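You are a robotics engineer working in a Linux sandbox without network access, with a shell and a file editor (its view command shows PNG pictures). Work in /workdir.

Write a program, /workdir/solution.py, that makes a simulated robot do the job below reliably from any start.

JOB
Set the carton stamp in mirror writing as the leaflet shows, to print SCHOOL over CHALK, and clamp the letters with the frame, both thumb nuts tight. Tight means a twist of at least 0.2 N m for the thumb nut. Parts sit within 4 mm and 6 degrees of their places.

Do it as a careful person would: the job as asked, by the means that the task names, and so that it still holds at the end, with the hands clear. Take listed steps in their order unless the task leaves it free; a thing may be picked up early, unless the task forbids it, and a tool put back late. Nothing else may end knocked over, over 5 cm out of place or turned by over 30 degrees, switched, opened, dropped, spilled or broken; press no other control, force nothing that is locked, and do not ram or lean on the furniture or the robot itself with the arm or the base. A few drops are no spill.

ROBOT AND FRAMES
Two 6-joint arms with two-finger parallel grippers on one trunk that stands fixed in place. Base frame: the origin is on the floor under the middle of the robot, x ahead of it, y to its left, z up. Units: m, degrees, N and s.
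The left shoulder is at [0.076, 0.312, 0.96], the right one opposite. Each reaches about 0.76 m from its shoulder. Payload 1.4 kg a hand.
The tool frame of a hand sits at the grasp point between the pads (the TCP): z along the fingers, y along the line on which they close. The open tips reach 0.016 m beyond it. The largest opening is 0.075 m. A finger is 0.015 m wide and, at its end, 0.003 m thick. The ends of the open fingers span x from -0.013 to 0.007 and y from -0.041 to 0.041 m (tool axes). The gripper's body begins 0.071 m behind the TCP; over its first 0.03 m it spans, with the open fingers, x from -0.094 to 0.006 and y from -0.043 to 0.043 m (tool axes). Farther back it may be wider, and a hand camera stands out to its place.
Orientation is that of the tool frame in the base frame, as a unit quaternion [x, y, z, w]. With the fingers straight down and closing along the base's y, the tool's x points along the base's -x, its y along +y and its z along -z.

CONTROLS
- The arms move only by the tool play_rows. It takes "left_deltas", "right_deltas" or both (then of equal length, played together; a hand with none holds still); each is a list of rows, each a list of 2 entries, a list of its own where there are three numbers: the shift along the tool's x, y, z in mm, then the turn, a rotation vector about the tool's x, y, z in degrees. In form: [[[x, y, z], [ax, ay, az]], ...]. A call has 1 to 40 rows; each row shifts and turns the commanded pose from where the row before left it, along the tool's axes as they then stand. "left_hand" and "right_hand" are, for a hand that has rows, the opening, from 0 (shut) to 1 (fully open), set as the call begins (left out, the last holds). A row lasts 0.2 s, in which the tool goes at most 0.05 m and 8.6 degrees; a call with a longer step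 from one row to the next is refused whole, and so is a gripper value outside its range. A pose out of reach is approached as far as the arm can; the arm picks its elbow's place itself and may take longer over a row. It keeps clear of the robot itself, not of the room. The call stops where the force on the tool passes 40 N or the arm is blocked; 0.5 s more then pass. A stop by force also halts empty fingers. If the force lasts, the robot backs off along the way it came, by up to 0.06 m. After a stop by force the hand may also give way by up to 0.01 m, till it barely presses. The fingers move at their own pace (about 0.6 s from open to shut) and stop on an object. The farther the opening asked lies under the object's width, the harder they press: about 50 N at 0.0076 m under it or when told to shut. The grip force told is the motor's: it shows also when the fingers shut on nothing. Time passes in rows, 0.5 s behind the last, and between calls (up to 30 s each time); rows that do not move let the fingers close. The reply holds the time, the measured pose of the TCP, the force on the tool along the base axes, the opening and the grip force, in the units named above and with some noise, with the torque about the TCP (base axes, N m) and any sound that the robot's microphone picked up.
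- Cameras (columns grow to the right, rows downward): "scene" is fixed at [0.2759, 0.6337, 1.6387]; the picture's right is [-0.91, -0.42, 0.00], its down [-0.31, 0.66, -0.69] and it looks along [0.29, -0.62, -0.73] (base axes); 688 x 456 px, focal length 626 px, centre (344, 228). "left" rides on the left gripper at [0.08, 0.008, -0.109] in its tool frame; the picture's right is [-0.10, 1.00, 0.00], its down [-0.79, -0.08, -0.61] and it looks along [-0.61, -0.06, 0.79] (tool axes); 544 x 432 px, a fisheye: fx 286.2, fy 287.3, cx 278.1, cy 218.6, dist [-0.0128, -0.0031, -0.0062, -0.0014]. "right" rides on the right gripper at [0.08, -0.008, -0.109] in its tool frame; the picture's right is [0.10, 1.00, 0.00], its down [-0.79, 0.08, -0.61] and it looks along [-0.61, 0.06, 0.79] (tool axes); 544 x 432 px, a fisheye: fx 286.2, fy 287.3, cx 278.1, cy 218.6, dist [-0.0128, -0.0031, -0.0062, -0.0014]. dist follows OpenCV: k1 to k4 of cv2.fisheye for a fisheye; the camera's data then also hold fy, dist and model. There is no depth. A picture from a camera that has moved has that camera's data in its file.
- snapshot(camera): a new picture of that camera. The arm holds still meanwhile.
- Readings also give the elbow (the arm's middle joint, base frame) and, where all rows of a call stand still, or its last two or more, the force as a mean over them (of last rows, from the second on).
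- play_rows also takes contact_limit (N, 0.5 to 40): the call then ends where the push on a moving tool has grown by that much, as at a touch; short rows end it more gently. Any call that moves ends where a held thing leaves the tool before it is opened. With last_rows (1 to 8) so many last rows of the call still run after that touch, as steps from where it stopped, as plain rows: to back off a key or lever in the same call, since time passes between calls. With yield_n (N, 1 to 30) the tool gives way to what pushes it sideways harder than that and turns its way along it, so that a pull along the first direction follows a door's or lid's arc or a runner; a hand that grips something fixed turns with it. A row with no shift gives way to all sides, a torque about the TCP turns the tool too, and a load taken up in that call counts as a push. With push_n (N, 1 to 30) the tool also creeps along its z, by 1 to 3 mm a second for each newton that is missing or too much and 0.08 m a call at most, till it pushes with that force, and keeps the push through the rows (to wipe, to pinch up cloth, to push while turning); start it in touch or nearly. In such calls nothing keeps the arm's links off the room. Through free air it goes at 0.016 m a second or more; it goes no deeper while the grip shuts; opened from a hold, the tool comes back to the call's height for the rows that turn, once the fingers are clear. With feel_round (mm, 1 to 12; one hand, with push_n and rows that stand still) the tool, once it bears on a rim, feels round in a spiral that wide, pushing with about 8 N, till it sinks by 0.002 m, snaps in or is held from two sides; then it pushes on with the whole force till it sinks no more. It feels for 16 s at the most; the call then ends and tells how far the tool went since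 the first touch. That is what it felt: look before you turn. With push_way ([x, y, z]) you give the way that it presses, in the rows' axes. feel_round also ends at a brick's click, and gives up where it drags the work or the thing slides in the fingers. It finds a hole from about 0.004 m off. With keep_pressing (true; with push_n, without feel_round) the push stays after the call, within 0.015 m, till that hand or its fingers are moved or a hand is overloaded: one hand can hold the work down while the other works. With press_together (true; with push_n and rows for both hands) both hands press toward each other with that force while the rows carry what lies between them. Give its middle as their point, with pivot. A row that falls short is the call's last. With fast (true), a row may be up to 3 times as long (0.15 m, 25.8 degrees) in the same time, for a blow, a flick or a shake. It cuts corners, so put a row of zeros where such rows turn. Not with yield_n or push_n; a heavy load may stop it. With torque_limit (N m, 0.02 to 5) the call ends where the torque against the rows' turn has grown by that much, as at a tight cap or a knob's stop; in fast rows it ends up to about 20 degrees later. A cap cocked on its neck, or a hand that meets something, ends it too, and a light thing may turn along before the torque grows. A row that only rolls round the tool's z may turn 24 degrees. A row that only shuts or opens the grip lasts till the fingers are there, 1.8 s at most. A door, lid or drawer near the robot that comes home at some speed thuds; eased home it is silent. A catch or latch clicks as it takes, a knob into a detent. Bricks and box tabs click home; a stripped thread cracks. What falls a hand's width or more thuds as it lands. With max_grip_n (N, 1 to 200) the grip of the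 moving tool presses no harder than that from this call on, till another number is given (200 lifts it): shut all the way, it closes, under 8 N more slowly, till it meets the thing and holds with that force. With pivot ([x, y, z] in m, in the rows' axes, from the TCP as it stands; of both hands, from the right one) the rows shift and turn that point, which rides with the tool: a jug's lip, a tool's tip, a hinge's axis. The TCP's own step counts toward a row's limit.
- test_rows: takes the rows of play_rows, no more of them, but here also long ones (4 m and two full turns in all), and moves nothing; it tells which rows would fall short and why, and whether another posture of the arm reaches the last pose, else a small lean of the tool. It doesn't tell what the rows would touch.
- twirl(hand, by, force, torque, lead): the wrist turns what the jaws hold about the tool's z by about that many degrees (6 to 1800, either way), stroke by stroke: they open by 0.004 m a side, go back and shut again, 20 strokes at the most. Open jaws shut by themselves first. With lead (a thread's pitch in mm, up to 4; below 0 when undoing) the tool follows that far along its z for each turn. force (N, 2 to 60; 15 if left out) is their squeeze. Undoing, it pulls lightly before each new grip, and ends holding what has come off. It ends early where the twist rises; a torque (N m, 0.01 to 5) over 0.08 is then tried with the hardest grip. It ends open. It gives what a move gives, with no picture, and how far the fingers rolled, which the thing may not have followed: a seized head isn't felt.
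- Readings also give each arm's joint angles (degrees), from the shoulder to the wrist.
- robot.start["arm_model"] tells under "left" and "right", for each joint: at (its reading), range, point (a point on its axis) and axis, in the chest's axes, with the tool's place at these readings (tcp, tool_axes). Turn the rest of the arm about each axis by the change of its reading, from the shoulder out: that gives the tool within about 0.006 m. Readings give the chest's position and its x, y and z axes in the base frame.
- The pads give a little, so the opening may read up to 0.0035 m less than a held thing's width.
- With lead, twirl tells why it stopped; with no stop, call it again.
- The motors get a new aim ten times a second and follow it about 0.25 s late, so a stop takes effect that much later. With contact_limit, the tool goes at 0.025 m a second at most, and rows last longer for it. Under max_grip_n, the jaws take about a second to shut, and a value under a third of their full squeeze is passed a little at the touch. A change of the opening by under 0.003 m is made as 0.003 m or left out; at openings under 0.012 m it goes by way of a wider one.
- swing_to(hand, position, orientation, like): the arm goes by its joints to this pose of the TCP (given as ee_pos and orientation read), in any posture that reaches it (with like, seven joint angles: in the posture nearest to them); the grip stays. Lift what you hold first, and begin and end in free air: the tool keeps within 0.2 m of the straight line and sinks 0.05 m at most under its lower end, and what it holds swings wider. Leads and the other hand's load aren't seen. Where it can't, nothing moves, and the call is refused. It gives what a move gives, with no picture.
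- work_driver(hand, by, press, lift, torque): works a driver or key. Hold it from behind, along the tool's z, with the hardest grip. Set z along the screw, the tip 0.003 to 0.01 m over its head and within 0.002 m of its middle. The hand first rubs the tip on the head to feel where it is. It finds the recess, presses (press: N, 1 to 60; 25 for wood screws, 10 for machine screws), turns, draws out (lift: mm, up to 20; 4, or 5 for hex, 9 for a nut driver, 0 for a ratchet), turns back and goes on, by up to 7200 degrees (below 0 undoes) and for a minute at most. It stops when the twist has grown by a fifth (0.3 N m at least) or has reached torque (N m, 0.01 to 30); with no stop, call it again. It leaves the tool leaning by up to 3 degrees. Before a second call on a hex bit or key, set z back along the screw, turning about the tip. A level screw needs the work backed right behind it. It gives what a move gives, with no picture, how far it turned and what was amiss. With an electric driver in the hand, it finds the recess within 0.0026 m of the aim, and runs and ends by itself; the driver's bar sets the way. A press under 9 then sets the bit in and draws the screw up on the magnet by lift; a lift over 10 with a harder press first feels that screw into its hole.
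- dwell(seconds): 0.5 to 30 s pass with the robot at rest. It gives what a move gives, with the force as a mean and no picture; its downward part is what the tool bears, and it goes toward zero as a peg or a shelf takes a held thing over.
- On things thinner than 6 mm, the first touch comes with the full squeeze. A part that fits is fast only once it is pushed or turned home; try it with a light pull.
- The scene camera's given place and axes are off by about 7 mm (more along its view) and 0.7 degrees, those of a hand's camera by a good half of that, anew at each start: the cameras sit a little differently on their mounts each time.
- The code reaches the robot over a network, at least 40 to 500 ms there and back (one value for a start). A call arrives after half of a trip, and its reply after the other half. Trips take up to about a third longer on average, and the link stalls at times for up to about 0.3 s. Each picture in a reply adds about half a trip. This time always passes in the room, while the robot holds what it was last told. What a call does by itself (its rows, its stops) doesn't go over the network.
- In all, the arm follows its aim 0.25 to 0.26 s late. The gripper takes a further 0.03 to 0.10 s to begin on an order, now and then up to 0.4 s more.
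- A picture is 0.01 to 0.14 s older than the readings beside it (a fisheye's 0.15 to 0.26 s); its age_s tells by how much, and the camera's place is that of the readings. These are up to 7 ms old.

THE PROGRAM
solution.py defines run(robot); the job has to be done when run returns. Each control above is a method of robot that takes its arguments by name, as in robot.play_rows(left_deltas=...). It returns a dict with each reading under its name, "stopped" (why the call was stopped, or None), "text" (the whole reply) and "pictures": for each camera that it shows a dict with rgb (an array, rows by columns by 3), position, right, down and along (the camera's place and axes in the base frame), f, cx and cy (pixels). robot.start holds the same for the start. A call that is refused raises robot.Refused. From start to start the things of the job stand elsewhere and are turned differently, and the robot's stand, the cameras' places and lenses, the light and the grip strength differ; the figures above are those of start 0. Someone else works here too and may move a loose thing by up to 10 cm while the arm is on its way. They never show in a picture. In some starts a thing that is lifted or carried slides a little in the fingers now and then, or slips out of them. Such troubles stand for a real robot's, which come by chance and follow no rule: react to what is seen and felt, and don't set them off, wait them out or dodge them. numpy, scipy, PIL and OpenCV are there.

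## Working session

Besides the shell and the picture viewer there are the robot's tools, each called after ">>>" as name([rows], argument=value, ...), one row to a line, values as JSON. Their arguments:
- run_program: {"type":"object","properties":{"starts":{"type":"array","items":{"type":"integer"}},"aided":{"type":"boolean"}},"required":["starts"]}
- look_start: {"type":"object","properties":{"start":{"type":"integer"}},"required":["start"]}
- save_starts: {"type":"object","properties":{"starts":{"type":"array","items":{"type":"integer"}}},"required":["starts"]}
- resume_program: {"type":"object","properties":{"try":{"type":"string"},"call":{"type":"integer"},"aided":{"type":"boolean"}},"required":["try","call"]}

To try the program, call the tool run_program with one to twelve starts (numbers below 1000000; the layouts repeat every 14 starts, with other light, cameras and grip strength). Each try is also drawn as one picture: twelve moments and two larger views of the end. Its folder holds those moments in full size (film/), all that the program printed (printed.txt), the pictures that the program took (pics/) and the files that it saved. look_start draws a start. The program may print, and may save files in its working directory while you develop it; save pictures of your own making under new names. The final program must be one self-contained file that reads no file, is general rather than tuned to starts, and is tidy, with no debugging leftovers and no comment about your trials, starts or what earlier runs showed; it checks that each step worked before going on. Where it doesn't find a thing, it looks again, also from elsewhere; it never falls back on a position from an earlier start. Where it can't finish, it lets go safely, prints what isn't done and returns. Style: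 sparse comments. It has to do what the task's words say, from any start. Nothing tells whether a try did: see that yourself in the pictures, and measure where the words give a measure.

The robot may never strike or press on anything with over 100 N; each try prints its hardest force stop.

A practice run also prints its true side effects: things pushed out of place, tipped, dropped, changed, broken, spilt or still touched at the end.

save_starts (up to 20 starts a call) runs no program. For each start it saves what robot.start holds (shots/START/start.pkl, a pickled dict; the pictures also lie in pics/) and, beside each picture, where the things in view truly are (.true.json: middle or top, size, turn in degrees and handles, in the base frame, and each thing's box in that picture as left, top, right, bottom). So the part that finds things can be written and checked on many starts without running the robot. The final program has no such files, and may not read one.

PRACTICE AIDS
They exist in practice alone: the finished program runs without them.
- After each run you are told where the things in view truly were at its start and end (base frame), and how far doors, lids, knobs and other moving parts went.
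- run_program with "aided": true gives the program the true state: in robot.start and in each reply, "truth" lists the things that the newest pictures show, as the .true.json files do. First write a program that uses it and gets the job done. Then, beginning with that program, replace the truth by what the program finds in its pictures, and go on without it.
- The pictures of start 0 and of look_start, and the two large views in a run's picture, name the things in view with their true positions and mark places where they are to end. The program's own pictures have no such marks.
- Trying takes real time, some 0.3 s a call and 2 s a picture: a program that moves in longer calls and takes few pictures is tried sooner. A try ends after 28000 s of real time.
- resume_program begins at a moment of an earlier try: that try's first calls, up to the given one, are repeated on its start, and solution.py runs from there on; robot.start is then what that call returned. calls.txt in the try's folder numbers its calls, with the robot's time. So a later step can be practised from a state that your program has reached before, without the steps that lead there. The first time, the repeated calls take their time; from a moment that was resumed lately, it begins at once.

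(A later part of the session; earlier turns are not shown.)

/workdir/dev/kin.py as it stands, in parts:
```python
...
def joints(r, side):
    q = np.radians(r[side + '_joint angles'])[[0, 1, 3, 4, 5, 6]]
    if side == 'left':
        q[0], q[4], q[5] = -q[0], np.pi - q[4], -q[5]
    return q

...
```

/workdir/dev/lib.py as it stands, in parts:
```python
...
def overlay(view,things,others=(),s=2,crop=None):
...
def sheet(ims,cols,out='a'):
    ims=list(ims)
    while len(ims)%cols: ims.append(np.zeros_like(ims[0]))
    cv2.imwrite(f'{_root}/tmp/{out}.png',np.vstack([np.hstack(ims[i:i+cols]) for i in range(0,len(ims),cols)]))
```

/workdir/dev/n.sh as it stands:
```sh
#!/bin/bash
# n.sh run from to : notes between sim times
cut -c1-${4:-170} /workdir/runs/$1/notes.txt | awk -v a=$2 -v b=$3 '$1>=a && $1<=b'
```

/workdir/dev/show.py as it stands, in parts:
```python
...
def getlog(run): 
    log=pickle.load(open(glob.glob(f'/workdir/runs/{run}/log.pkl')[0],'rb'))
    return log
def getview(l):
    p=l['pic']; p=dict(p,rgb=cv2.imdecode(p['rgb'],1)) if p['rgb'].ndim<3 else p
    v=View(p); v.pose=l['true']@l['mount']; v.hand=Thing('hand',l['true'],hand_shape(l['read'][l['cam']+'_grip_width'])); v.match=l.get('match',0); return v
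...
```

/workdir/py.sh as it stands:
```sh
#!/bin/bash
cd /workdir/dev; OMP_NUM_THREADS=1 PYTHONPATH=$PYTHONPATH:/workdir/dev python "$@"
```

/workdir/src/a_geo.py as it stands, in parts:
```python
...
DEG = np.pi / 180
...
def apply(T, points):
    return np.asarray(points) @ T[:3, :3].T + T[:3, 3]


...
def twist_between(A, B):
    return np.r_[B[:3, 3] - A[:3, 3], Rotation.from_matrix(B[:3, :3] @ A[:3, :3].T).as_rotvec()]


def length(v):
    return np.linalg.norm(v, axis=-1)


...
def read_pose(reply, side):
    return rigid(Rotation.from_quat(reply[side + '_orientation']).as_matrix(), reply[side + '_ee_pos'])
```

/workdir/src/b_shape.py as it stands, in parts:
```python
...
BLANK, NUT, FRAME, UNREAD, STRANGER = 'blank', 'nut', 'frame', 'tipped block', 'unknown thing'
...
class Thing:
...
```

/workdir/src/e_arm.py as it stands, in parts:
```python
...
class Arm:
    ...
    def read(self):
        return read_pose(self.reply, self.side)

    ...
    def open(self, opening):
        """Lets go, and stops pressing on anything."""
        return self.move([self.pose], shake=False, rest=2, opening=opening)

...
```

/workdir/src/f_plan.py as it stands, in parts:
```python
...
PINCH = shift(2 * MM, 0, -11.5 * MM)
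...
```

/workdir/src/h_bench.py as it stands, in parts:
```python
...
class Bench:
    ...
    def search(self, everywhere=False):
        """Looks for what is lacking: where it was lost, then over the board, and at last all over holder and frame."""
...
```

View /workdir/runs/031_start29/film.png

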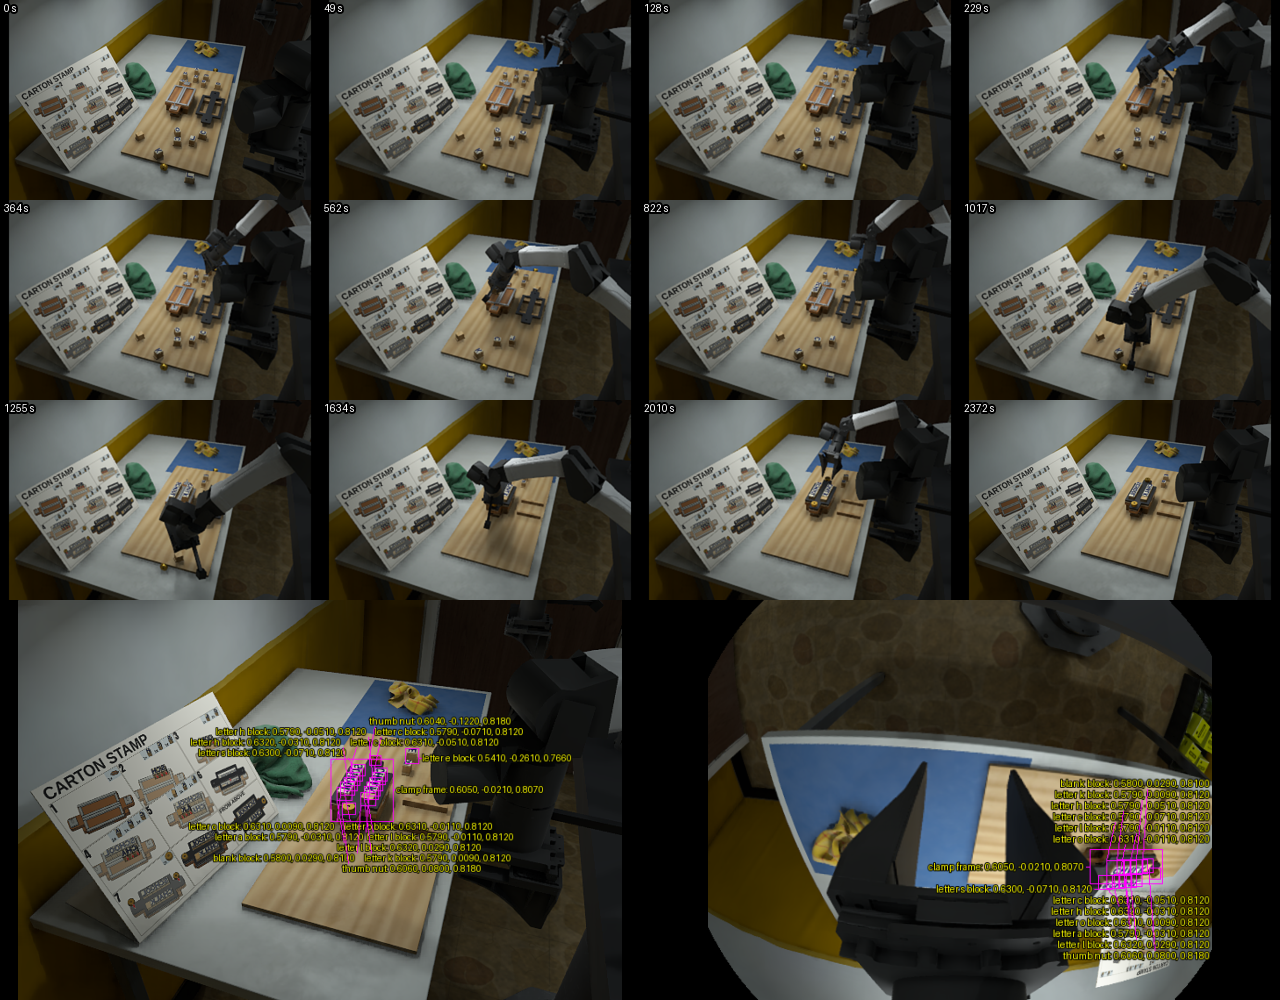

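```bash
cd /workdir && sed -n 1,30p runs/031_start29/notes.txt | cut -c1-170; cat dev/y.py dev/full.py; cat dev/lib.py | head -80; sed -n 60,130p runs/031_start29/calls.txt | cut -c1-160
```

```text
3 c3 #-1 station 0.83
49 c24 #-1 mount left 0.80
49 c24 #-1 mount right 0.87
49 c24 #9 drift [-14 -7] 0.68 0.73 0.70 0.58 0.63 0.71 0.70 0.69 0.65 0.66
49 c24 #19 drift [-0 0] 0.69 0.73 0.70 0.58 0.63 0.71 0.70 0.69 0.65 0.66
49 c24 #19 found S m0.68 e102 (37,-151,765) y-10 t1
49 c24 #19 found O m0.66 e98 (-44,202,766) y122 t1
49 c24 #19 found E m0.67 e144 (-65,-241,766) y-0 t1
49 c24 #19 found L m0.66 e119 (-109,227,766) y-88 t1
49 c24 #19 found L m0.65 e54 (-140,382,755) y-173 t1
49 c24 #19 found A m0.71 e139 (-3,-291,766) y-82 t1
49 c24 #19 found R m0.68 e97 (-65,-180,765) y90 t1
49 c24 #19 found K m0.63 e88 (-13,327,767) y55 t0
49 c24 #19 found H m0.71 e118 (-18,-214,766) y83 t1
49 c24 #19 found C m0.63 e110 (-58,250,766) y11 t1
49 c24 #19 found O m0.68 e144 (-135,-180,766) y179 t1
49 c24 #19 found H m0.70 e112 (44,-228,766) y92 t2
49 c24 #19 found C m0.67 e129 (-139,186,766) y178 t2
49 c24 #19 doubt 1.49
87 c31 #22 inspect nut m0.65 e47 (-47,363,753) y175 t91
87 c31 #22 found nut m0.65 e47 (-47,363,753) y175 t91
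87 c31 #22 doubt 1.45
103 c37 #25 inspect blank m0.76 e77 (85,265,764) y53 t0
103 c37 #25 found blank m0.76 e77 (85,265,764) y53 t0
103 c37 #25 doubt 1.38
128 c44 #28 inspect nut m0.69 e50 (-95,-360,752) y177 t54
128 c44 #28 found nut m0.69 e50 (-95,-360,752) y177 t54
128 c44 #28 STEP set_block S 0.03 0
128 c44 #28 plan S m0.68 e102 (37,-151,765) y-10 t1 right False 2.35
139 c47 #29 pick S m0.71 e41 (36,-152,766) y-10 t1 [-0.1 -1.2 0.2 -0.5 -0.2 -0.0] 0.76 9.00 8.44


import pickle, time, traceback
np.set_printoptions(precision=1,suppress=True,linewidth=250)
U=np.repeat([1e3,1/DEG],3)
def kind_of(n): return NUT if 'nut' in n else BLANK if 'blank' in n else FRAME if 'frame' in n else n[7].upper() if 'letter' in n else None
class Y(Job):
    def __init__(s,robot):
        s.log=[]; s.states={}; s.truth=[]; s.stats={}; s.calls=0; s.now=0; s.out=open('notes.txt','w'); s.sounds=[]; s.t0=time.time()
        class R:
            start=dict(robot.start); Refused=robot.Refused
            if not {'left','right'}<=set(start.get('pictures') or {}): start['pictures']=pickle.load(open('/workdir/shots/100/start.pkl','rb'))['pictures']
            def __getattr__(r,n):
                def f(**k):
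                    o=getattr(robot,n)(**k); s.calls+=1; s.now=o.get('time_s',s.now)
                    s.truth=o.get('truth') or s.truth
                    x=[l for l in o['text'].split('\n') if not l.startswith(('left_','right_','left joints','right joints','time_s','chest','truth')) and len(l)<600 and l.strip()]
                    if x and n!='snapshot': s.note('  >>',' / '.join(x)[:400])
                    return o
                return f
        super().__init__(R())
    def look(s,arm,picture=None):
        p=picture or arm.picture(); v=super().look(arm,p)
        s.log.append(dict(cam=arm.side,tag='',pic=p,true=v.hand.pose,mount=arm.mount,match=v.match,truth=s.truth,read={k:x for k,x in arm.reply.items() if k not in('pictures','truth')},things=[(t.kind,t.pose.copy()) for t in s.others()])); return v
    def stat(s,k,v): s.stats.setdefault(k,[]).append(v*U)
    def fmt(s,m):
        if isinstance(m,Thing):
            c=apply(inverse(s.station.pose),m.centre)*1e3; o=f'{m.kind} m{m.match:.2f} e{m.evidence:.0f} ({c[0]:.0f},{c[1]:.0f},{c[2]:.0f}) y{yaw_of(m.pose)/DEG:.0f} t{tilt_of(m.pose)/DEG:.0f}'
            if s.log: s.log[-1]['things']=[(k,p) for k,p in s.log[-1]['things'] if length(p[:3,3]-m.pose[:3,3])>.012 or k!=m.kind]+[(m.kind,m.pose.copy())]
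            return o
        if isinstance(m,np.ndarray): return '['+' '.join(f'{x:.1f}' if len(m)==6 else f'{x:.0f}' for x in (m*U if len(m)==6 else m))+']'
        return f'{m:.2f}' if isinstance(m,float) else str(m)
    def note(s,tag,*more):
        l=f"{s.now:.0f} c{s.calls} #{len(s.log)-1} {tag} "+' '.join(s.fmt(m) for m in more)
        if s.log and tag[0]!=' ': s.log[-1]['tag']=tag
        s.out.write(l+'\n'); s.out.flush()
        if tag=='MISHAP': print(l[:150])
    def attempt(s,step,*a):
        s.note('STEP',step.__name__,*a)
        st=dict(station=s.station,frame=s.frame,things=s.things,done=s.done,busy=s.busy and s.busy.side,arms={k:{n:getattr(x,n) for n in('command','bias','mount','fix')}|dict(seen=x.error.seen,solved=x.error.solved) for k,x in s.arms.items()})
        T=lambda t:(t.kind,t.pose.copy(),t in s.done); st['things']=[T(t) for t in s.things]; st['station']=s.station.pose; st['frame']=s.frame.pose; del st['done']
        s.states[s.calls]=pickle.dumps(st)
        return super().attempt(step,*a)
    def restore(s,run,call):
        import glob
        st=pickle.loads(pickle.load(open(glob.glob(f'/workdir/runs/{run}/states.pkl')[0],'rb'))[call])
        s.station=Thing('station',st['station']); s.things=[Thing(k,p) for k,p,_ in st['things']]; s.done=[t for t,x in zip(s.things,st['things']) if x[2]]
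        s.frame=next((t for t in s.things if t.kind==FRAME),Thing(FRAME,st['frame'])); s.busy=s.arms.get(st['busy']); s.calls=call
        for k,x in s.arms.items():
            d=st['arms'][k]; x.error.seen,x.error.solved=d.pop('seen'),d.pop('solved'); x.__dict__.update(d)
    def true(s,kind,near):
        c=[t for t in s.truth if kind_of(t['name'])==kind]; m=[t['centre'] for t in s.truth if 'mount' in t['name']]
        if not c or not m: return '?'
        o=np.array(m[0])*(1,1,0); n=apply(inverse(s.station.pose),near); t=min(c,key=lambda t:length(t['centre']-o-n))
        return 'TRUE(%.0f,%.0f,%.0f) t%d'%(*((t['centre']-o)*1e3),t['tilt'])
    def save(s):
        pickle.dump(s.states,open('states.pkl','wb'))
        for k,v in s.stats.items(): s.note('stat',k,*[np.percentile(v,q,axis=0)/U for q in (0,10,50,90,100)])
        for l in s.log: l['pic']=dict(l['pic'],rgb=cv2.imencode('.jpg',l['pic']['rgb'],[1,97,cv2.IMWRITE_JPEG_SAMPLING_FACTOR,cv2.IMWRITE_JPEG_SAMPLING_FACTOR_444])[1])
        pickle.dump(s.log,open('log.pkl','wb'))
def run(robot):
    j=Y(robot)
    try: j.work(); j.leave(); print('finished',j.now,j.calls,len(j.log),round(time.time()-j.t0))
    except Mishap as e: print('GAVE UP',e,j.undone()); j.leave()
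    except Exception: print(traceback.format_exc()[-900:])
    finally: j.save()
import glob,os,sys,pickle,time
_root=os.path.dirname(os.path.dirname(os.path.abspath(__file__)))
for _f in sorted(glob.glob(_root+'/src/*.py')): exec(compile(open(_f).read(),_f,'exec'))
np.set_printoptions(precision=2,suppress=True,linewidth=170)
def load(s): return pickle.load(open(f'{_root}/data/s{s}.pkl','rb'))
def kind_of(n): return NUT if 'nut' in n else BLANK if 'blank' in n else FRAME if 'frame' in n else n[7].upper() if 'letter' in n else None
def overlay(view,things,others=(),s=2,crop=None):
    im=cv2.resize(np.ascontiguousarray(view.rgb[:,:,::-1]),None,fx=s,fy=s,interpolation=cv2.INTER_CUBIC)
    S=Sight(view,things,others)
    if len(S.points):
        px,n=S.layout(np.eye(4)); o=S.measure(px,n,1.5)
        for u,e in zip(px,o):
            cv2.circle(im,tuple(np.int32((u+.5)*s*16-8).tolist()),16 if s<4 else 24,(0,255,0) if abs(e)<0.8 else (0,0,255),-1,cv2.LINE_AA,4)
    if crop is not None:
        c=np.int32(view.project(np.array(crop[0]))*s); r=crop[1]*s
        im=cv2.copyMakeBorder(im,r,r,r,r,0); c=np.clip(c,0,np.array(im.shape[1::-1])-2*r); im=im[c[1]:c[1]+2*r,c[0]:c[0]+2*r]
    return im
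def sheet(ims,cols,out='a'):
    ims=list(ims)
    while len(ims)%cols: ims.append(np.zeros_like(ims[0]))
    cv2.imwrite(f'{_root}/tmp/{out}.png',np.vstack([np.hstack(ims[i:i+cols]) for i in range(0,len(ims),cols)]))
60 169.9 s snapshot
61 173.6 s play_rows
62 175.2 s play_rows
63 179.8 s play_rows
64 182.4 s play_rows
65 182.7 s snapshot
66 185.9 s play_rows
67 188.6 s play_rows
68 191.2 s play_rows
69 192.6 s play_rows
70 194.1 s play_rows
71 196.9 s play_rows
72 198.3 s play_rows
73 200.3 s play_rows
74 200.7 s snapshot
75 202.9 s play_rows
76 206.9 s play_rows
77 207.2 s snapshot
78 210.7 s play_rows
79 211.0 s snapshot
80 215.2 s play_rows
81 215.6 s snapshot
82 220.4 s play_rows
83 223.0 s play_rows
84 225.7 s play_rows
85 226.0 s snapshot
86 229.2 s play_rows
87 230.8 s play_rows
88 235.9 s play_rows
89 238.5 s play_rows
90 238.8 s snapshot
91 242.8 s play_rows
92 245.7 s play_rows
93 248.5 s play_rows
94 249.9 s play_rows
95 252.0 s play_rows
96 252.3 s snapshot
97 259.1 s play_rows
98 259.4 s snapshot
99 263.6 s play_rows
100 263.9 s snapshot
101 271.4 s play_rows
102 271.7 s snapshot
103 278.7 s play_rows
104 281.4 s play_rows
105 281.8 s snapshot
106 285.6 s play_rows
107 287.2 s play_rows
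108 290.9 s play_rows
109 293.5 s play_rows
110 293.8 s snapshot
111 297.6 s play_rows
112 299.1 s play_rows
113 301.1 s play_rows
114 301.4 s snapshot
115 306.5 s play_rows
116 309.2 s play_rows
117 309.5 s snapshot
118 313.7 s play_rows
119 316.4 s play_rows
120 318.0 s play_rows
121 322.7 s play_rows
122 325.3 s play_rows
123 325.7 s snapshot
124 328.8 s play_rows
125 331.5 s play_rows
126 333.5 s play_rows
127 341.2 s play_rows
128 343.9 s play_rows
129 344.3 s snapshot
130 348.4 s play_rows
```

```bash
cd /workdir && cat dev/show.py && cat > dev/q.py <<'E'
from show import *
L=getlog('031_start29')
for i in range(28,60):
    l=L[i]; r=l['read']; s=l['cam']
    print(i,s,l['tag'],round(r['time_s']),r[s+'_joint angles'] if s+'_joint angles' in r else [k for k in r if 'joint' in k],r[s+'_ee_pos'],r[s+'_force'],round(l['match'],2), twist_between(read_pose(r,s),l['true'])*np.repeat([1e3,1/DEG],3))
E
./py.sh q.py
```

```text
from lib import *
def getlog(run): 
    log=pickle.load(open(glob.glob(f'/workdir/runs/{run}/log.pkl')[0],'rb'))
    return log
def getview(l):
    p=l['pic']; p=dict(p,rgb=cv2.imdecode(p['rgb'],1)) if p['rgb'].ndim<3 else p
    v=View(p); v.pose=l['true']@l['mount']; v.hand=Thing('hand',l['true'],hand_shape(l['read'][l['cam']+'_grip_width'])); v.match=l.get('match',0); return v
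if __name__=='__main__':
    log=getlog(sys.argv[1]); ims=[]
    for i in sys.argv[2:]:
        l=log[int(i.rstrip('r'))]; v=getview(l); th=[Thing(k,p) for k,p in l['things']]
        im=(overlay(v,th,s=2) if i[-1]!='r' else cv2.resize(v.rgb[:,:,::-1],None,fx=2,fy=2,interpolation=cv2.INTER_CUBIC))[40:680,160:940].copy(); cv2.putText(im,f"{i} {l['tag']}",(5,25),0,.8,(0,255,255),2); ims.append(im)
    sheet(ims,2)
def getstate(run,call):
    st=pickle.loads(pickle.load(open(glob.glob(f'/workdir/runs/{run}/states.pkl')[0],'rb'))[call])
    s=Job.__new__(Job); s.failures=[]; s.note=lambda *a:None; s.losses=[]; s.empties=[]
    s.station=Thing('station',st['station']); s.things=[Thing(k,p) for k,p,_ in st['things']]; s.done=[t for t,x in zip(s.things,st['things']) if x[2]]
    s.frame=next((t for t in s.things if t.kind==FRAME),None); return s
28 right plan 128 [-5.9, 45.5, 0.0, 71.7, 65.0, 90.1, -96.9] [0.5025, -0.3897, 0.846] [-2.9, -0.3, 0.6] 0.84 [-2.2  -2.1   1.34  0.16 -3.16 -1.79]
29 right shut 139 [11.6, 63.8, 0.0, 47.7, 38.7, 92.8, 15.4] [0.6369, -0.178, 0.8124] [1.1, 0.7, 0.4] 0.76 [-1.84  2.86  3.78  1.28 -2.8  -1.  ]
30 right down 153 [4.7, 32.7, 0.0, 102.9, 24.7, 111.0, 39.1] [0.4866, -0.2987, 0.8122] [0.3, 0.6, -0.4] 0.81 [-0.37  2.08  3.42  1.12 -3.6  -1.09]
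31 right plan 162 [5.3, 32.6, 0.0, 104.6, 23.5, 112.9, 39.1] [0.481, -0.3007, 0.8078] [-0.2, 0.5, -1.0] 0.85 [-0.52  2.89  3.2   1.16 -3.53 -0.89]
32 right shut 170 [-8.0, 32.9, 0.0, 104.4, 24.5, 57.7, -55.9] [0.4874, -0.301, 0.8125] [1.8, -0.3, -0.5] 0.7 [-1.57 -0.72  3.25  0.29 -2.46 -1.18]
33 right home 182 [17.4, 69.9, 0.0, 26.0, 60.2, 59.1, -71.7] [0.6195, -0.0732, 0.8615] [-1.9, -0.4, -1.1] 0.7 [ 3.48  3.19 -2.31  0.99 -1.4  -0.99]
34 right MISHAP 200 [16.7, 66.1, 0.0, 31.3, 58.0, 57.8, -73.0] [0.6185, -0.077, 0.8737] [-2.1, -0.4, -0.5] 0.68 [ 2.78  2.93 -0.73  0.87 -1.45 -0.75]
35 right  207 [19.2, 42.6, 0.0, 80.3, 15.8, 82.4, -9.0] [0.5865, -0.1004, 0.8632] [3.9, 1.3, 0.6] 0.72 [-2.21  1.97  6.4   1.58 -2.39 -1.24]
36 right  211 [31.3, 50.5, 0.0, 61.8, 34.2, 120.7, 35.4] [0.5797, -0.0577, 0.8784] [-3.5, -2.4, -0.1] 0.73 [-1.83  4.83  4.57  2.13 -2.79 -0.89]
37 right found 215 [12.2, 51.6, 0.0, 59.5, 36.2, 58.5, -39.1] [0.6064, -0.1171, 0.8796] [-4.0, -0.4, -0.1] 0.75 [-2.83  2.68  5.28  1.03 -2.07 -0.93]
38 right shut 226 [25.6, 53.4, 0.0, 61.5, 25.3, 107.2, 17.2] [0.6161, -0.0747, 0.8605] [0.6, 0.6, -0.2] 0.71 [-2.28  4.8   5.38  1.9  -2.58 -0.78]
39 right down 238 [8.5, 43.5, 0.0, 90.1, 29.6, 131.2, 59.6] [0.531, -0.3116, 0.8051] [-0.7, -0.2, -0.9] 0.8 [-1.07  3.13  2.88  1.19 -3.79 -0.77]
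40 right  252 [12.2, 41.8, 0.0, 95.9, 19.2, 136.1, 61.0] [0.5397, -0.2919, 0.8078] [0.1, 0.4, -1.3] 0.83 [-2.02  3.38  4.2   1.3  -3.75 -0.57]
41 right  259 [-15.6, 42.5, 0.0, 86.8, 38.9, 47.2, -71.5] [0.5236, -0.3437, 0.8235] [0.5, 0.0, 1.0] 0.63 [-2.66 -0.94  2.67 -0.12 -2.16 -0.84]
42 right  264 [0.3, 24.6, 0.0, 118.1, -0.5, 90.1, -1.3] [0.4987, -0.2995, 0.8246] [0.5, 0.2, 1.0] 0.62 [-1.05 -0.2   6.08  1.23 -3.19 -1.05]
43 right plan 271 [5.4, 53.9, 0.0, 56.3, 71.9, 90.2, -100.6] [0.5453, -0.2983, 0.8471] [-3.3, -1.5, -0.4] 0.89 [-0.61 -0.94  1.95  0.5  -2.66 -1.71]
44 right shut 281 [1.0, 55.8, 0.0, 58.0, 60.9, 103.2, 58.8] [0.5464, -0.2931, 0.8189] [-1.7, -0.2, -0.2] 0.85 [ 0.62  2.29  1.96  0.59 -3.17 -1.46]
45 right down 294 [-0.2, 31.9, 0.0, 102.6, 34.6, 95.3, 17.6] [0.4404, -0.3038, 0.8107] [-0.8, -0.3, -0.3] 0.73 [ 0.23  1.86  0.7   0.73 -3.47 -1.17]
46 right plan 301 [-0.1, 31.9, 0.0, 101.7, 37.1, 95.2, 18.3] [0.4356, -0.3018, 0.8141] [0.1, 0.0, -2.2] 0.72 [ 0.24  0.86  0.21  0.76 -3.38 -1.26]
47 right shut 309 [-10.2, 31.7, 0.0, 105.3, 38.3, 53.4, -79.3] [0.4459, -0.3043, 0.8132] [0.6, 0.0, -1.3] 0.63 [-1.46 -0.84  1.73 -0.02 -2.36 -1.01]
48 right MISHAP 325 [17.7, 68.9, 0.0, 26.6, 59.7, 59.2, -71.2] [0.6196, -0.0699, 0.8695] [-5.1, -1.9, -0.6] 0.74 [ 3.6   4.52 -1.85  0.85 -1.36 -0.67]
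49 right down 344 [2.5, 36.9, 0.0, 101.3, 11.2, 109.2, 24.8] [0.5338, -0.3172, 0.8038] [-2.4, 0.1, -0.4] 0.81 [-1.16  2.06  5.03  1.07 -3.47 -0.76]
50 right plan 352 [2.1, 37.8, 0.0, 98.8, 14.4, 108.8, 25.0] [0.5347, -0.3184, 0.8049] [1.3, 0.2, -2.7] 0.86 [-1.11  1.98  4.53  1.05 -3.45 -0.82]
51 right shut 358 [2.5, 36.4, 0.0, 100.1, 13.0, 109.6, 24.9] [0.5354, -0.3175, 0.8111] [-0.4, 0.0, -1.0] 0.85 [-1.04  1.38  5.1   1.13 -3.5  -0.86]
52 right home 374 [17.5, 68.3, 0.0, 27.5, 59.4, 59.5, -71.3] [0.6197, -0.0725, 0.8696] [-1.6, -1.0, -0.8] 0.73 [ 3.74  3.44 -1.69  0.86 -1.29 -0.84]
53 right plan 390 [16.8, 68.7, 0.0, 27.1, 58.8, 57.4, -72.6] [0.6241, -0.0734, 0.8716] [-5.1, -1.5, 0.0] 0.71 [ 4.16  2.98 -1.46  0.82 -1.35 -0.84]
54 left shut 404 [16.6, 39.0, 0.0, 88.2, 48.3, 73.3, -71.6] [0.4629, 0.1715, 0.819] [-2.8, -0.5, -0.2] 0.76 [ 3.54  1.38 -1.09  0.98 -1.47 -3.61]
55 left down 422 [22.2, 37.6, 0.0, 91.9, 45.7, 103.7, 75.5] [0.4458, 0.1403, 0.8138] [-2.8, 2.1, 1.2] 0.7 [-1.66  2.5  -0.96  1.44  0.07 -3.5 ]
56 left plan 429 [21.7, 37.8, 0.0, 92.3, 46.4, 102.8, 74.6] [0.4405, 0.1433, 0.8113] [0.8, -0.4, -1.7] 0.71 [-2.3   1.62 -1.74  1.37  0.06 -3.77]
57 right plan 443 [48.6, 56.5, 0.0, 64.8, 23.4, 89.0, -1.5] [0.4448, 0.1389, 0.8087] [0.6, 0.8, 0.4] 0.65 [-2.79  7.74  2.45  2.17 -1.5  -0.94]
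58 right shut 452 [42.1, 65.3, 0.0, 46.7, 33.0, 80.9, -12.2] [0.5029, 0.1226, 0.8133] [-0.8, -1.4, 0.8] 0.68 [-2.78  5.34  2.82  1.95 -1.63 -1.18]
59 right home 464 [20.0, 68.3, 0.0, 28.0, 54.6, 61.4, -69.3] [0.6265, -0.0473, 0.8739] [-6.0, -2.2, -0.7] 0.76 [ 3.2   3.61 -0.77  1.14 -1.37 -0.79]
```

```bash
cd /workdir && dev/n.sh 031_start35 1240 1420 150; echo; dev/n.sh 031_start34 790 900 150; echo; dev/n.sh 031_start33 1790 1900 150; echo;  dev/n.sh 031_start29 1820 1900 150
```

```text
1240 c475 #136 sits S m0.56 e17 (27,-51,811) y-1 t2 [1.7 -0.5 -0.6 0.4 -2.1 -0.9] 0.74 7.87 7.72
1240 c475 #136 sits C m0.53 e13 (26,-31,811) y-1 t2 [0.6 -1.0 -0.2 -0.8 -1.5 -1.0] 0.74 8.17 6.64
1240 c475 #136 sits H m0.57 e17 (27,-11,811) y-0 t2 [0.9 -1.6 -0.4 -1.1 -1.7 -0.1] 0.74 8.95 8.91
1240 c475 #136 sits O m0.50 e10 (26,9,811) y-1 t1 [0.2 -1.2 -0.2 0.2 -1.3 -0.2] 0.74 9.48 9.49
1240 c475 #136 sits O m0.52 e12 (26,29,811) y-1 t1 [0.4 -1.1 -0.4 0.7 -0.9 -0.7] 0.74 9.14 9.15
1240 c475 #136 sits L m0.51 e10 (26,50,811) y-2 t2 [0.5 -0.4 -0.3 1.3 -1.0 -1.8] 0.74 9.42 -3.61
1240 c475 #136 sits C m0.57 e20 (-24,-51,811) y-1 t2 [2.2 -0.5 -0.9 0.1 -2.2 -0.5] 0.74 8.78 6.44
1240 c475 #136 sits H m0.57 e20 (-25,-32,811) y-2 t3 [2.1 -1.9 -0.5 -1.8 -2.3 -1.3] 0.74 8.64 8.58
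1240 c475 #136 sits A m0.54 e16 (-27,-12,812) y-1 t4 [-0.9 -3.0 0.2 -3.6 -0.1 -0.4] 0.74 9.13 1.41
1240 c475 #136 sits L m0.49 e10 (-26,8,811) y-2 t2 [0.4 -2.0 -0.1 -0.9 -1.3 -1.2] 0.74 9.19 -3.37
1240 c475 #136 sits K m0.58 e19 (-26,28,812) y-1 t1 [0.6 -2.2 -0.0 -0.9 -1.0 -0.4] 0.74 9.02 1.80
1240 c475 #136 sits blank m0.62 e11 (-26,51,810) y-1 t1 [-0.1 0.4 0.4 0.6 -1.1 -0.3] 0.74
1240 c475 #136 STEP lay_frame
1240 c475 #136 plan frame m0.68 e476 (-135,-0,771) y-0 t0 right 7.00 2.22
1247 c478 #137 pick frame m0.73 e63 (-135,0,771) y-0 t0 [-0.1 0.4 -0.1 -0.0 -0.1 0.1] 0.73
1252 c480 #137 shut 39.20 [0.6 1.0 1.0 0.0 -0.2 0.2]
1259 c483 #138 held frame m0.57 e22 (-3,-5,855) y-1 t6 [0.4 0.3 0.7 -0.6 -0.3 0.3] 0.75
1267 c487 #139 held frame m0.55 e21 (-2,-2,841) y-0 t7 [-0.4 0.0 -0.2 0.1 -0.4 -0.1] 0.73
1270 c488 #139 feel [-0.3 1.3 38.6 0.0 -0.1 0.3]
1274 c489 #139 feel [-6.3 0.2 29.6 -0.1 1.8 -0.2]
1278 c490 #139 feel [-2.0 -0.8 24.6 -0.1 0.9 -0.2]
1282 c491 #139 feel [-0.3 0.5 13.3 -0.2 0.7 -0.0]
1287 c492 #139 feel [-0.4 1.2 7.8 0.3 0.4 -0.1]
1290 c495 #140 sits frame m0.46 e9 (0,-0,807) y-0 t2 [0.8 -0.4 0.4 0.2 2.4 0.1] 0.61
1290 c495 #140 STEP fit_nut 1 False
1290 c495 #140 plan nut m0.80 e91 (-66,191,759) y0 t0 right True 0.20
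1301 c499 #141 pick nut m0.68 e20 (-67,192,758) y-61 t1 [-0.8 0.4 -0.1 -0.8 1.3 -1.0] 0.68
1306 c501 #141 shut 24.40 [0.6 -0.3 0.2 -0.1 -0.3 -0.1]
1314 c505 #142 held nut m0.61 e16 (0,102,858) y-61 t1 [0.6 0.1 0.2 -0.3 -0.8 0.2] 0.70
1317 c507 #143 held nut m0.64 e17 (5,104,838) y-61 t2 [-3.4 0.1 4.8 0.2 -1.7 -0.1] 0.63
1325 c510 #143 feel [-2.0 0.8 4.4 -0.0 -0.0 -0.1]
1330 c511 #143 feel [-8.8 -2.7 -0.6 -0.7 1.8 0.1]
1330 c512 #144 held nut m0.63 e17 (-12,97,825) y-60 t2 [2.4 -0.0 -3.4 0.1 0.1 0.0] 0.60
1333 c514 #144 arc right 12 45.00
1342 c518 #145 nut nut m0.20 e-9 (-1,101,814) y-0 t0 -3.38 [-1.5 0.1 -9.8 0.2 0.1 -0.0] 0.76
1342 c518 #145 MISHAP the nut is not on its stud
1363 c526 #148 inspect nut m0.72 e58 (-12,95,820) y96 t25
1363 c526 #148 found nut m0.72 e58 (-12,95,820) y96 t25
1380 c530 #149 pick nut m0.71 e19 (-13,94,821) y139 t25 [-1.0 -1.1 0.9 0.4 0.1 1.9] 0.72
1385 c532 #149 shut 23.80 [-0.5 0.6 0.4 0.1 0.1 -0.1]
1392 c535 #150 held nut m0.73 e20 (-161,-150,793) y160 t1 [0.2 0.1 1.6 0.6 1.0 -0.3] 0.67
1396 c536 #150 down [-1.8 -0.3 -0.9 0.0 0.2 0.0]
1399 c539 #151 found nut m0.68 e19 (-162,-152,758) y1 t0
1399 c539 #151 plan nut m0.68 e19 (-162,-152,758) y1 t0 right True 0.15
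1405 c542 #152 pick nut m0.68 e20 (-162,-153,758) y-15 t1 [-0.0 -1.8 -0.0 -0.7 -0.2 -1.1] 0.62
1411 c544 #152 shut 24.40 [0.0 0.4 0.4 0.1 0.1 0.0]
1418 c547 #153 held nut m0.57 e13 (1,100,851) y-61 t2 [-1.5 0.4 3.0 -0.3 -2.7 0.2] 0.68

794 c285 #75 pick K m0.73 e42 (-84,307,766) y113 t1 [1.5 -0.1 -0.3 0.2 -0.7 -0.5] 0.83 9.74 3.98
800 c287 #75 shut 24.90 [0.0 -0.2 1.0 0.1 0.0 0.0]
811 c290 #76 held K m0.59 e23 (-20,37,851) y0 t15 [-0.3 -0.1 3.0 -0.0 0.7 -0.5] 0.79
826 c296 #76 home [-6.5 -3.3 2.8 -0.1 0.8 -0.5]
830 c299 #77 sits K m0.70 e42 (-33,29,815) y3 t14 [-9.9 -1.2 4.1 -0.4 13.8 2.5] 0.81 9.65 3.02
830 c299 #77 MISHAP the K does not sit in its place
852 c307 #80 inspect K m0.70 e105 (-33,29,815) y3 t14
852 c307 #80 found K m0.70 e105 (-33,29,815) y3 t14
875 c311 #81 pick K m0.66 e33 (-33,30,815) y3 t14 [-0.2 0.6 0.2 -0.1 0.3 0.1] 0.74 0.00 0.00
886 c315 #81 shut 25.20 [0.5 0.7 -2.8 -0.1 -0.1 -0.0]
893 c318 #82 held K m0.59 e20 (-160,181,805) y-21 t1 [-1.7 -0.2 0.2 0.7 -0.5 -0.2] 0.64
898 c319 #82 down [0.7 -0.5 1.8 -0.0 -0.3 -0.1]

1800 c627 #164 tighten 0.23 0.26 0.33 0.33 0.28 0.25 0.14 0.06 0.09 0.34 0.46
1800 c627 #164 stroke 19 24.60 5 0.46 True [4.4 1.3 0.7 -0.1 -0.6 -0.8]
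1804 c630 #165 nut nut m0.71 e21 (0,103,818) y-0 t1 0.52 [0.3 1.7 -0.2 -0.8 0.6 0.0] 0.74
1804 c630 #165 STEP fit_nut -1 False
1804 c630 #165 plan nut m0.72 e74 (71,-313,759) y-1 t0 right True 0.03
1818 c635 #166 pick nut m0.69 e20 (71,-313,759) y89 t1 [-0.3 -0.2 0.2 -0.2 0.8 -0.6] 0.84
1824 c637 #166 shut 23.00 [0.9 0.7 1.6 -0.0 -0.0 0.1]
1826 c638 #166   >> stopped in row 6 (right hand): the held thing left the tool; the commanded pose is now the measured one
1826 c638 #166 miss None [-1.7 -4.8 -3.8 -0.2 0.1 -0.4]
1826 c638 #166 MISHAP the right arm stopped: stopped in row 6 (right hand): the held thing left the tool; the commanded pose is now the measured one
1844 c646 #169 inspect blank m0.28 e-14 (65,-281,758) y82 t82
1865 c652 #172 inspect nut m0.64 e49 (58,-291,764) y-126 t91
1865 c652 #172 found nut m0.64 e49 (58,-291,764) y-126 t91
1865 c652 #172 plan nut m0.64 e49 (58,-291,764) y-126 t91 right False 1.46
1878 c656 #173 pick nut m0.76 e22 (58,-291,764) y55 t92 [-0.1 0.5 0.2 -1.0 -1.3 1.1] 0.84
1886 c659 #173 shut 23.20 [-1.1 0.1 -0.6 0.1 0.1 -0.2]
1896 c662 #174 held nut m0.76 e19 (-84,-299,793) y0 t6 [-1.3 0.1 1.1 0.1 2.0 0.1] 0.90
1900 c663 #174 down [0.8 -0.1 -0.3 0.2 0.1 -0.2]

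1850 c719 #159   >> stopped in row 3 (left hand): the held thing left the tool; the commanded pose is now the measured one
1850 c719 #159 miss None [-0.7 -1.5 0.5 -0.1 0.1 -0.4]
1850 c719 #159 MISHAP the left arm stopped: stopped in row 3 (left hand): the held thing left the tool; the commanded pose is now the measured one
1854 c721 #159 arc left 12 50.00
1860 c724 #160 nut nut m0.71 e22 (-0,102,818) y-0 t0 0.22 [-0.4 0.7 -0.4 -0.4 0.1 0.0] 0.60
1866 c727 #160   >> stopped in row 2 (left hand): the torque grew by the amount asked; the commanded pose is now the measured one
1866 c727 #160 stroke 0 24.30 0 -0.07 True [0.6 1.8 0.2 -0.5 -0.7 -1.9]
1892 c743 #160 tighten 0.34 0.41 0.38 0.34 0.22 0.13 0.08 -0.01 0.19 0.43 0.67
1892 c743 #160 stroke 1 24.30 5 0.67 True [2.4 0.9 -1.3 -0.4 -0.2 -0.5]
1896 c746 #161 nut nut m0.71 e22 (1,102,818) y0 t1 0.34 [0.7 1.0 0.1 -0.4 -0.5 -0.0] 0.65
1896 c746 #161 STEP fit_nut -1 False
1896 c746 #161 plan nut m0.69 e50 (-95,-360,752) y177 t54 right False 1.63
```

```bash
cd /workdir && cat > dev/q.py <<'E'
import glob,re,numpy as np
np.set_printoptions(precision=1,suppress=True,linewidth=170)
R=[]
for f in sorted(glob.glob('/workdir/runs/0[23][0189]_*/notes.txt')):
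    if int(f.split('/')[3][:3])<28: continue
    L=open(f).read().split('\n')
    for i,l in enumerate(L):
        if ' home [' in l and i+2<len(L) and ' sits ' in L[i+1]:
            h=[float(x) for x in re.search(r'\[(.*?)\]',l).group(1).split()]
            s=[float(x) for x in re.search(r'\[(.*?)\]',L[i+1]).group(1).split()]
            R.append((h,s,'MISHAP' in L[i+2],f.split('/')[3],l.split()[0]))
H=np.array([r[0] for r in R]); ok=~np.array([r[2] for r in R])
print(len(R),(~ok).sum())
print(np.percentile(H[ok],[0,1,5,50,95,99,100],axis=0))
for r in R:
    if r[2] or r[0][0]<-1.5 or r[0][2]>2.2: print(r)
E
./py.sh q.py
```

```text
296 4
[[-3.1 -4.  -4.6 -0.6 -0.8 -0.6]
 [-2.1 -3.4 -2.6 -0.5 -0.5 -0.5]
 [-1.7 -2.6 -1.3 -0.4 -0.2 -0.4]
 [-0.5 -0.9 -0.2  0.   0.1 -0.2]
 [ 0.7  0.8  1.1  0.3  0.4  0.2]
 [ 2.   3.5  2.4  0.4  0.5  0.4]
 [ 2.8  4.4  4.1  0.7  0.7  0.5]]
([-1.1, -0.2, 3.2, 0.1, 0.1, -0.2], [-0.3, 1.4, 0.4, 1.6, -0.4, -0.4], False, '028_start4', '575')
([-1.8, -1.6, -0.4, -0.0, 0.1, -0.2], [-1.5, 0.7, 0.3, 0.4, 1.7, -1.0], False, '029_start14', '533')
([-2.1, -2.5, 0.5, -0.4, -0.1, -0.5], [-0.4, -2.1, -0.5, -0.8, -0.1, 0.7], False, '029_start14', '796')
([-1.6, -2.4, 1.1, -0.5, 0.3, -0.3], [-0.6, -0.1, 0.8, -1.0, 0.1, 0.1], False, '029_start9', '452')
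([-1.8, -2.2, 0.4, -0.4, 0.2, -0.3], [-0.2, -0.2, 0.3, -0.2, -0.2, 1.4], False, '030_start10', '371')
([-1.8, 0.1, 0.1, -0.3, 0.2, -0.2], [-0.5, 2.3, 0.5, -0.6, -0.1, 0.8], False, '030_start10', '739')
([-1.7, -1.2, 0.1, -0.2, -0.2, -0.4], [-0.6, 0.3, 0.7, 0.5, 0.0, 0.0], False, '030_start10', '822')
([-2.0, -2.0, 0.9, -0.4, 0.2, -0.1], [-0.4, -0.7, 0.1, -0.0, -0.1, 0.5], False, '030_start11', '661')
([-1.3, -3.7, 2.4, -0.6, 0.1, -0.3], [-0.5, 0.4, 0.2, -0.9, -0.1, 0.4], False, '030_start15', '736')
([-1.8, -2.0, -0.2, -0.1, 0.1, -0.4], [-0.4, -1.5, -0.4, -0.6, -0.3, 0.2], False, '030_start15', '898')
([-1.7, -1.2, 0.8, -0.3, 0.3, -0.4], [-0.5, 0.4, 0.6, -0.4, -0.2, 0.2], False, '030_start17', '1114')
([-1.7, 0.3, 1.2, -0.1, 0.2, 0.0], [-0.2, -0.0, 0.9, 0.4, -0.8, 1.0], False, '030_start17', '1165')
([1.5, -1.5, 1.9, -0.2, -0.4, -0.1], [1.9, 4.0, 1.0, 0.7, -8.4, -0.2], True, '030_start18', '721')
([0.0, -1.3, 2.3, 0.0, 0.1, -0.4], [-0.8, 1.2, 0.7, 0.4, 0.4, 0.9], False, '030_start18', '835')
([-2.2, -2.4, -0.7, -0.4, -0.0, -0.3], [-0.1, -1.7, -0.6, 0.8, -0.6, 0.3], False, '030_start26', '626')
([-1.6, -1.5, -0.2, -0.2, -0.4, -0.2], [-0.3, -1.7, -0.8, -0.7, -0.8, 0.4], False, '030_start26', '941')
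([-1.7, -0.7, 0.1, -0.0, -0.0, -0.2], [-0.3, -0.6, -0.1, 0.4, -0.6, -0.2], False, '030_start27', '919')
([-1.8, -1.6, -0.9, -0.1, 0.3, -0.2], [-0.0, -1.7, -0.6, -0.9, -0.6, 0.8], False, '031_start28', '482')
([-3.1, -2.8, -0.3, -0.6, 0.6, -0.4], [-0.3, -1.9, -0.5, -0.1, -0.4, 0.9], False, '031_start28', '746')
([-3.7, -2.6, 4.4, -0.1, 0.7, -0.4], [-7.2, -0.8, 5.1, 1.8, 0.3, -0.0], True, '031_start29', '197')
([-1.2, -1.4, 1.5, -0.2, -0.3, -0.2], [-1.3, 4.6, 0.9, -1.2, 1.1, -1.2], True, '031_start29', '571')
([-1.0, -0.8, 4.1, -0.2, 0.7, -0.3], [-1.3, -0.5, 0.3, 1.1, 1.3, 0.5], False, '031_start29', '924')
([-1.6, -3.0, 2.1, -0.2, 0.2, -0.3], [-0.4, 0.6, 0.1, -0.8, -0.2, 0.1], False, '031_start29', '1046')
([-6.5, -3.3, 2.8, -0.1, 0.8, -0.5], [-9.9, -1.2, 4.1, -0.4, 13.8, 2.5], True, '031_start34', '826')
([-2.4, -2.1, -0.2, -0.1, 0.4, -0.4], [-0.1, -2.4, -0.4, 0.2, -0.7, 0.5], False, '031_start40', '460')
([-1.9, -1.1, 0.5, -0.3, 0.0, -0.1], [-0.2, 0.7, -0.4, -0.3, -0.5, 0.9], False, '031_start40', '744')
([-1.6, -1.1, -0.5, 0.1, 0.5, -0.2], [-0.4, -1.0, -0.2, -0.1, -0.3, 0.2], False, '031_start40', '818')
([-2.0, -1.4, 2.4, -0.2, 0.0, -0.2], [-0.4, 2.1, 1.0, -2.1, -0.1, 1.4], False, '031_start41', '702')
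([-1.6, -0.5, 0.1, 0.1, 0.2, -0.2], [-0.5, 0.1, 0.5, 0.4, -0.3, 0.4], False, '031_start41', '746')
```

```bash
cd /workdir && grep -h -B2 "held thing left" runs/0*/notes.txt | grep -v -E "MISHAP|miss None|^--" | cut -c1-110; grep -l "held thing left" runs/0*/notes.txt; cat dev/ed.py
```

```text
972 c341 #84 pick nut m0.74 e23 (-107,184,759) y135 t1 [-1.4 0.6 0.5 -1.2 0.5 -0.6] 0.69
981 c344 #84 shut 23.20 [0.6 0.2 0.0 0.1 -0.2 0.1]
983 c345 #84   >> stopped in row 6 (right hand): the held thing left the tool; the commanded pose is now the m
1963 c782 #163 stroke 17 23.10 15 0.10 False [2.2 0.9 -1.6 0.8 0.2 0.9]
1979 c789 #163   >> stopped in row 6 (right hand): the held thing left the tool; the commanded pose is now the
1810 c694 #158 stroke 19 24.60 10 -0.18 True [-1.1 3.1 -0.4 0.5 0.7 -1.0]
1815 c697 #159 nut nut m0.66 e20 (0,101,818) y-0 t1 0.62 [0.2 -0.1 0.3 0.6 -0.8 0.0] 0.61
1850 c719 #159   >> stopped in row 3 (left hand): the held thing left the tool; the commanded pose is now the 
1818 c635 #166 pick nut m0.69 e20 (71,-313,759) y89 t1 [-0.3 -0.2 0.2 -0.2 0.8 -0.6] 0.84
1824 c637 #166 shut 23.00 [0.9 0.7 1.6 -0.0 -0.0 0.1]
1826 c638 #166   >> stopped in row 6 (right hand): the held thing left the tool; the commanded pose is now the
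runs/029_start14/notes.txt
runs/030_start15/notes.txt
runs/031_start29/notes.txt
runs/031_start33/notes.txt
def sub(p,*pairs):
    p='/workdir/'+p; s=open(p).read()
    for a,b in zip(pairs[::2],pairs[1::2]):
        assert s.count(a)==1,(p,a,s.count(a)); s=s.replace(a,b)
    open(p,'w').write(s)
def between(p,a,b,new):
    p='/workdir/'+p; s=open(p).read(); i=s.index(a); j=s.index(b,i) if b else len(s)
    open(p,'w').write(s[:i]+new+s[j:])
```

```bash
cd /workdir && for f in runs/029*/notes.txt runs/03*/notes.txt; do grep -A2 "pick nut" $f | grep -v "^--" | awk -v f=$(echo $f | cut -d/ -f2) '/pick nut/{t=$10} /shut/{s=$5" "$6" "$7" "$8} /held nut|left the tool/{print f,t,s,"|",$11,$12,$13,$14,$15,$16}'; done | sort -k3 -n | awk 'NR<=16 || NR%6==0'
```

```text
029_start16 t1 23.00 [-0.5 0.8 0.2 | [-0.3 0.6 0.6 -0.2 -0.3 0.2]
031_start28 t1 23.00 [-0.0 0.2 -0.1 | [-0.6 0.1 1.7 -0.1 -0.6 0.1]
031_start33 t1 23.00 [0.9 0.7 1.6 | the held thing left the tool;
031_start40 t91 23.00 [-1.1 -0.2 -0.6 | [0.4 0.6 -0.8 -0.2 1.6 0.2]
029_start9 t0 23.10 [0.3 0.3 -0.4 | [0.3 0.0 -1.6 -0.1 1.4 0.0]
030_start11 t0 23.10 [0.8 1.4 0.5 | [0.5 0.2 1.5 0.0 -0.6 -0.0]
030_start15 t1 23.10 [-0.5 1.6 -0.5 | [-4.5 -0.2 3.8 -0.3 -6.1 0.2]
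030_start15 t49 23.10 [0.2 1.4 1.8 | [-1.4 0.3 1.5 -0.5 -0.4 0.4]
030_start15 t88 23.10 [-0.4 -0.6 0.8 | [-0.5 -0.1 0.5 -0.0 2.5 0.0]
031_start29 t1 23.10 [-0.3 -0.2 -0.7 | [-1.7 -0.2 1.2 -0.3 -1.4 0.2]
031_start41 t1 23.10 [-0.2 -1.7 -1.4 | [-3.5 -0.1 1.0 0.2 -3.2 -0.2]
031_start41 t179 23.10 [0.8 -0.2 0.7 | [-5.0 0.3 5.8 0.9 -1.2 -0.2]
031_start41 t89 23.10 [0.1 0.3 -0.7 | [-0.3 0.2 -0.7 0.2 -0.2 -0.4]
029_start14 t1 23.20 [0.6 0.2 0.0 | the held thing left the tool;
029_start14 t179 23.20 [-0.9 -0.0 0.8 | [-5.0 0.5 5.0 -0.0 -4.4 -0.0]
029_start14 t90 23.20 [-0.9 0.0 -0.2 | [-3.8 0.3 6.4 -0.1 1.9 0.0]
030_start26 t91 23.20 [-0.4 -1.6 0.2 | [0.3 0.6 -1.0 0.0 2.1 -0.1]
030_start18 t1 23.30 [0.2 0.8 0.1 | [-0.7 0.1 1.4 -0.0 -1.4 0.0]
030_start22 t1 23.90 [0.7 -0.2 1.8 | [0.9 -0.1 1.6 0.4 -0.6 -0.2]
030_start18 t0 24.10 [1.1 -0.2 1.3 | [0.6 0.2 2.5 -0.2 -0.9 0.2]
031_start35 t1 24.40 [0.6 -0.3 0.2 | [0.6 0.1 0.2 -0.3 -0.8 0.2]
031_start35 t1 24.60 [-0.2 0.5 1.4 | [-1.6 -0.1 4.4 0.6 -1.2 -0.3]
029_start9 t1 24.80 [-0.1 0.7 1.9 | [-0.8 -0.1 4.3 -0.2 -1.2 0.1]
031_start29 t1 24.90 [-0.5 -0.6 -0.4 | [-2.1 0.2 0.8 -0.4 -0.9 0.3]
```

```bash
cd /workdir && for r in 029_start14 031_start33; do grep " shut " runs/$r/notes.txt | awk '{printf "%s ",$5}'; echo; done
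```

```text
18.60 25.10 25.10 25.10 25.10 18.90 25.10 25.10 25.10 25.10 25.10 25.10 18.90 25.10 25.10 18.90 25.10 39.10 23.20 23.20 23.20 24.50 24.80 
19.20 25.20 18.90 25.10 25.20 25.20 25.20 25.10 25.10 25.20 25.10 18.80 25.10 25.10 25.10 25.10 25.10 25.10 25.10 39.30 24.80 23.00 23.20 24.60 
```

```bash
cd /workdir && cat > dev/q.py <<'E'
from show import *
import re
cases=[('031_start35',142),('031_start35',143),('031_start35',144)]
for f in sorted(glob.glob('/workdir/runs/0[23][019]_*/notes.txt')):
    run=f.split('/')[3]
    if int(run[:3])<29 or run=='031_start35': continue
    for l in open(f):
        if ' held nut' in l:
            h=[float(x) for x in re.search(r'\[(.*?)\]',l).group(1).split()]
            if abs(-0.61*h[0]+0.79*h[2])>4 and os.path.exists(f.replace('notes.txt','log.pkl')): cases.append((run,int(l.split()[2][1:]))); print(run,l.strip())
ims=[]
for run,i in cases[:12]:
    l=getlog(run)[i]; v=getview(l)
    p=apply(l['true'],-PINCH[:3,3]); t=min((Thing(k,q) for k,q in l['things'] if k==NUT),key=lambda t:length(t.centre-p))
    ims.append(overlay(v,[t],s=4,crop=(p,45)))
sheet(ims,4)
E
./py.sh q.py; grep -c "held nut" runs/029*/notes.txt runs/03*/notes.txt | awk -F: '{s+=$2} END{print s}'
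```

```text
029_start14 1092 c369 #92 held nut m0.55 e12 (-162,228,795) y160 t87 [-5.0 0.5 5.0 -0.0 -4.4 -0.0] 0.85
029_start14 1180 c390 #98 held nut m0.57 e12 (-152,155,792) y120 t2 [-3.8 0.3 6.4 -0.1 1.9 0.0] 0.57
030_start15 1162 c436 #117 held nut m0.62 e14 (4,100,853) y75 t6 [-4.5 -0.2 3.8 -0.3 -6.1 0.2] 0.63
031_start41 1211 c495 #105 held nut m0.65 e18 (-156,322,799) y-21 t96 [-5.0 0.3 5.8 0.9 -1.2 -0.2] 0.82
234
```

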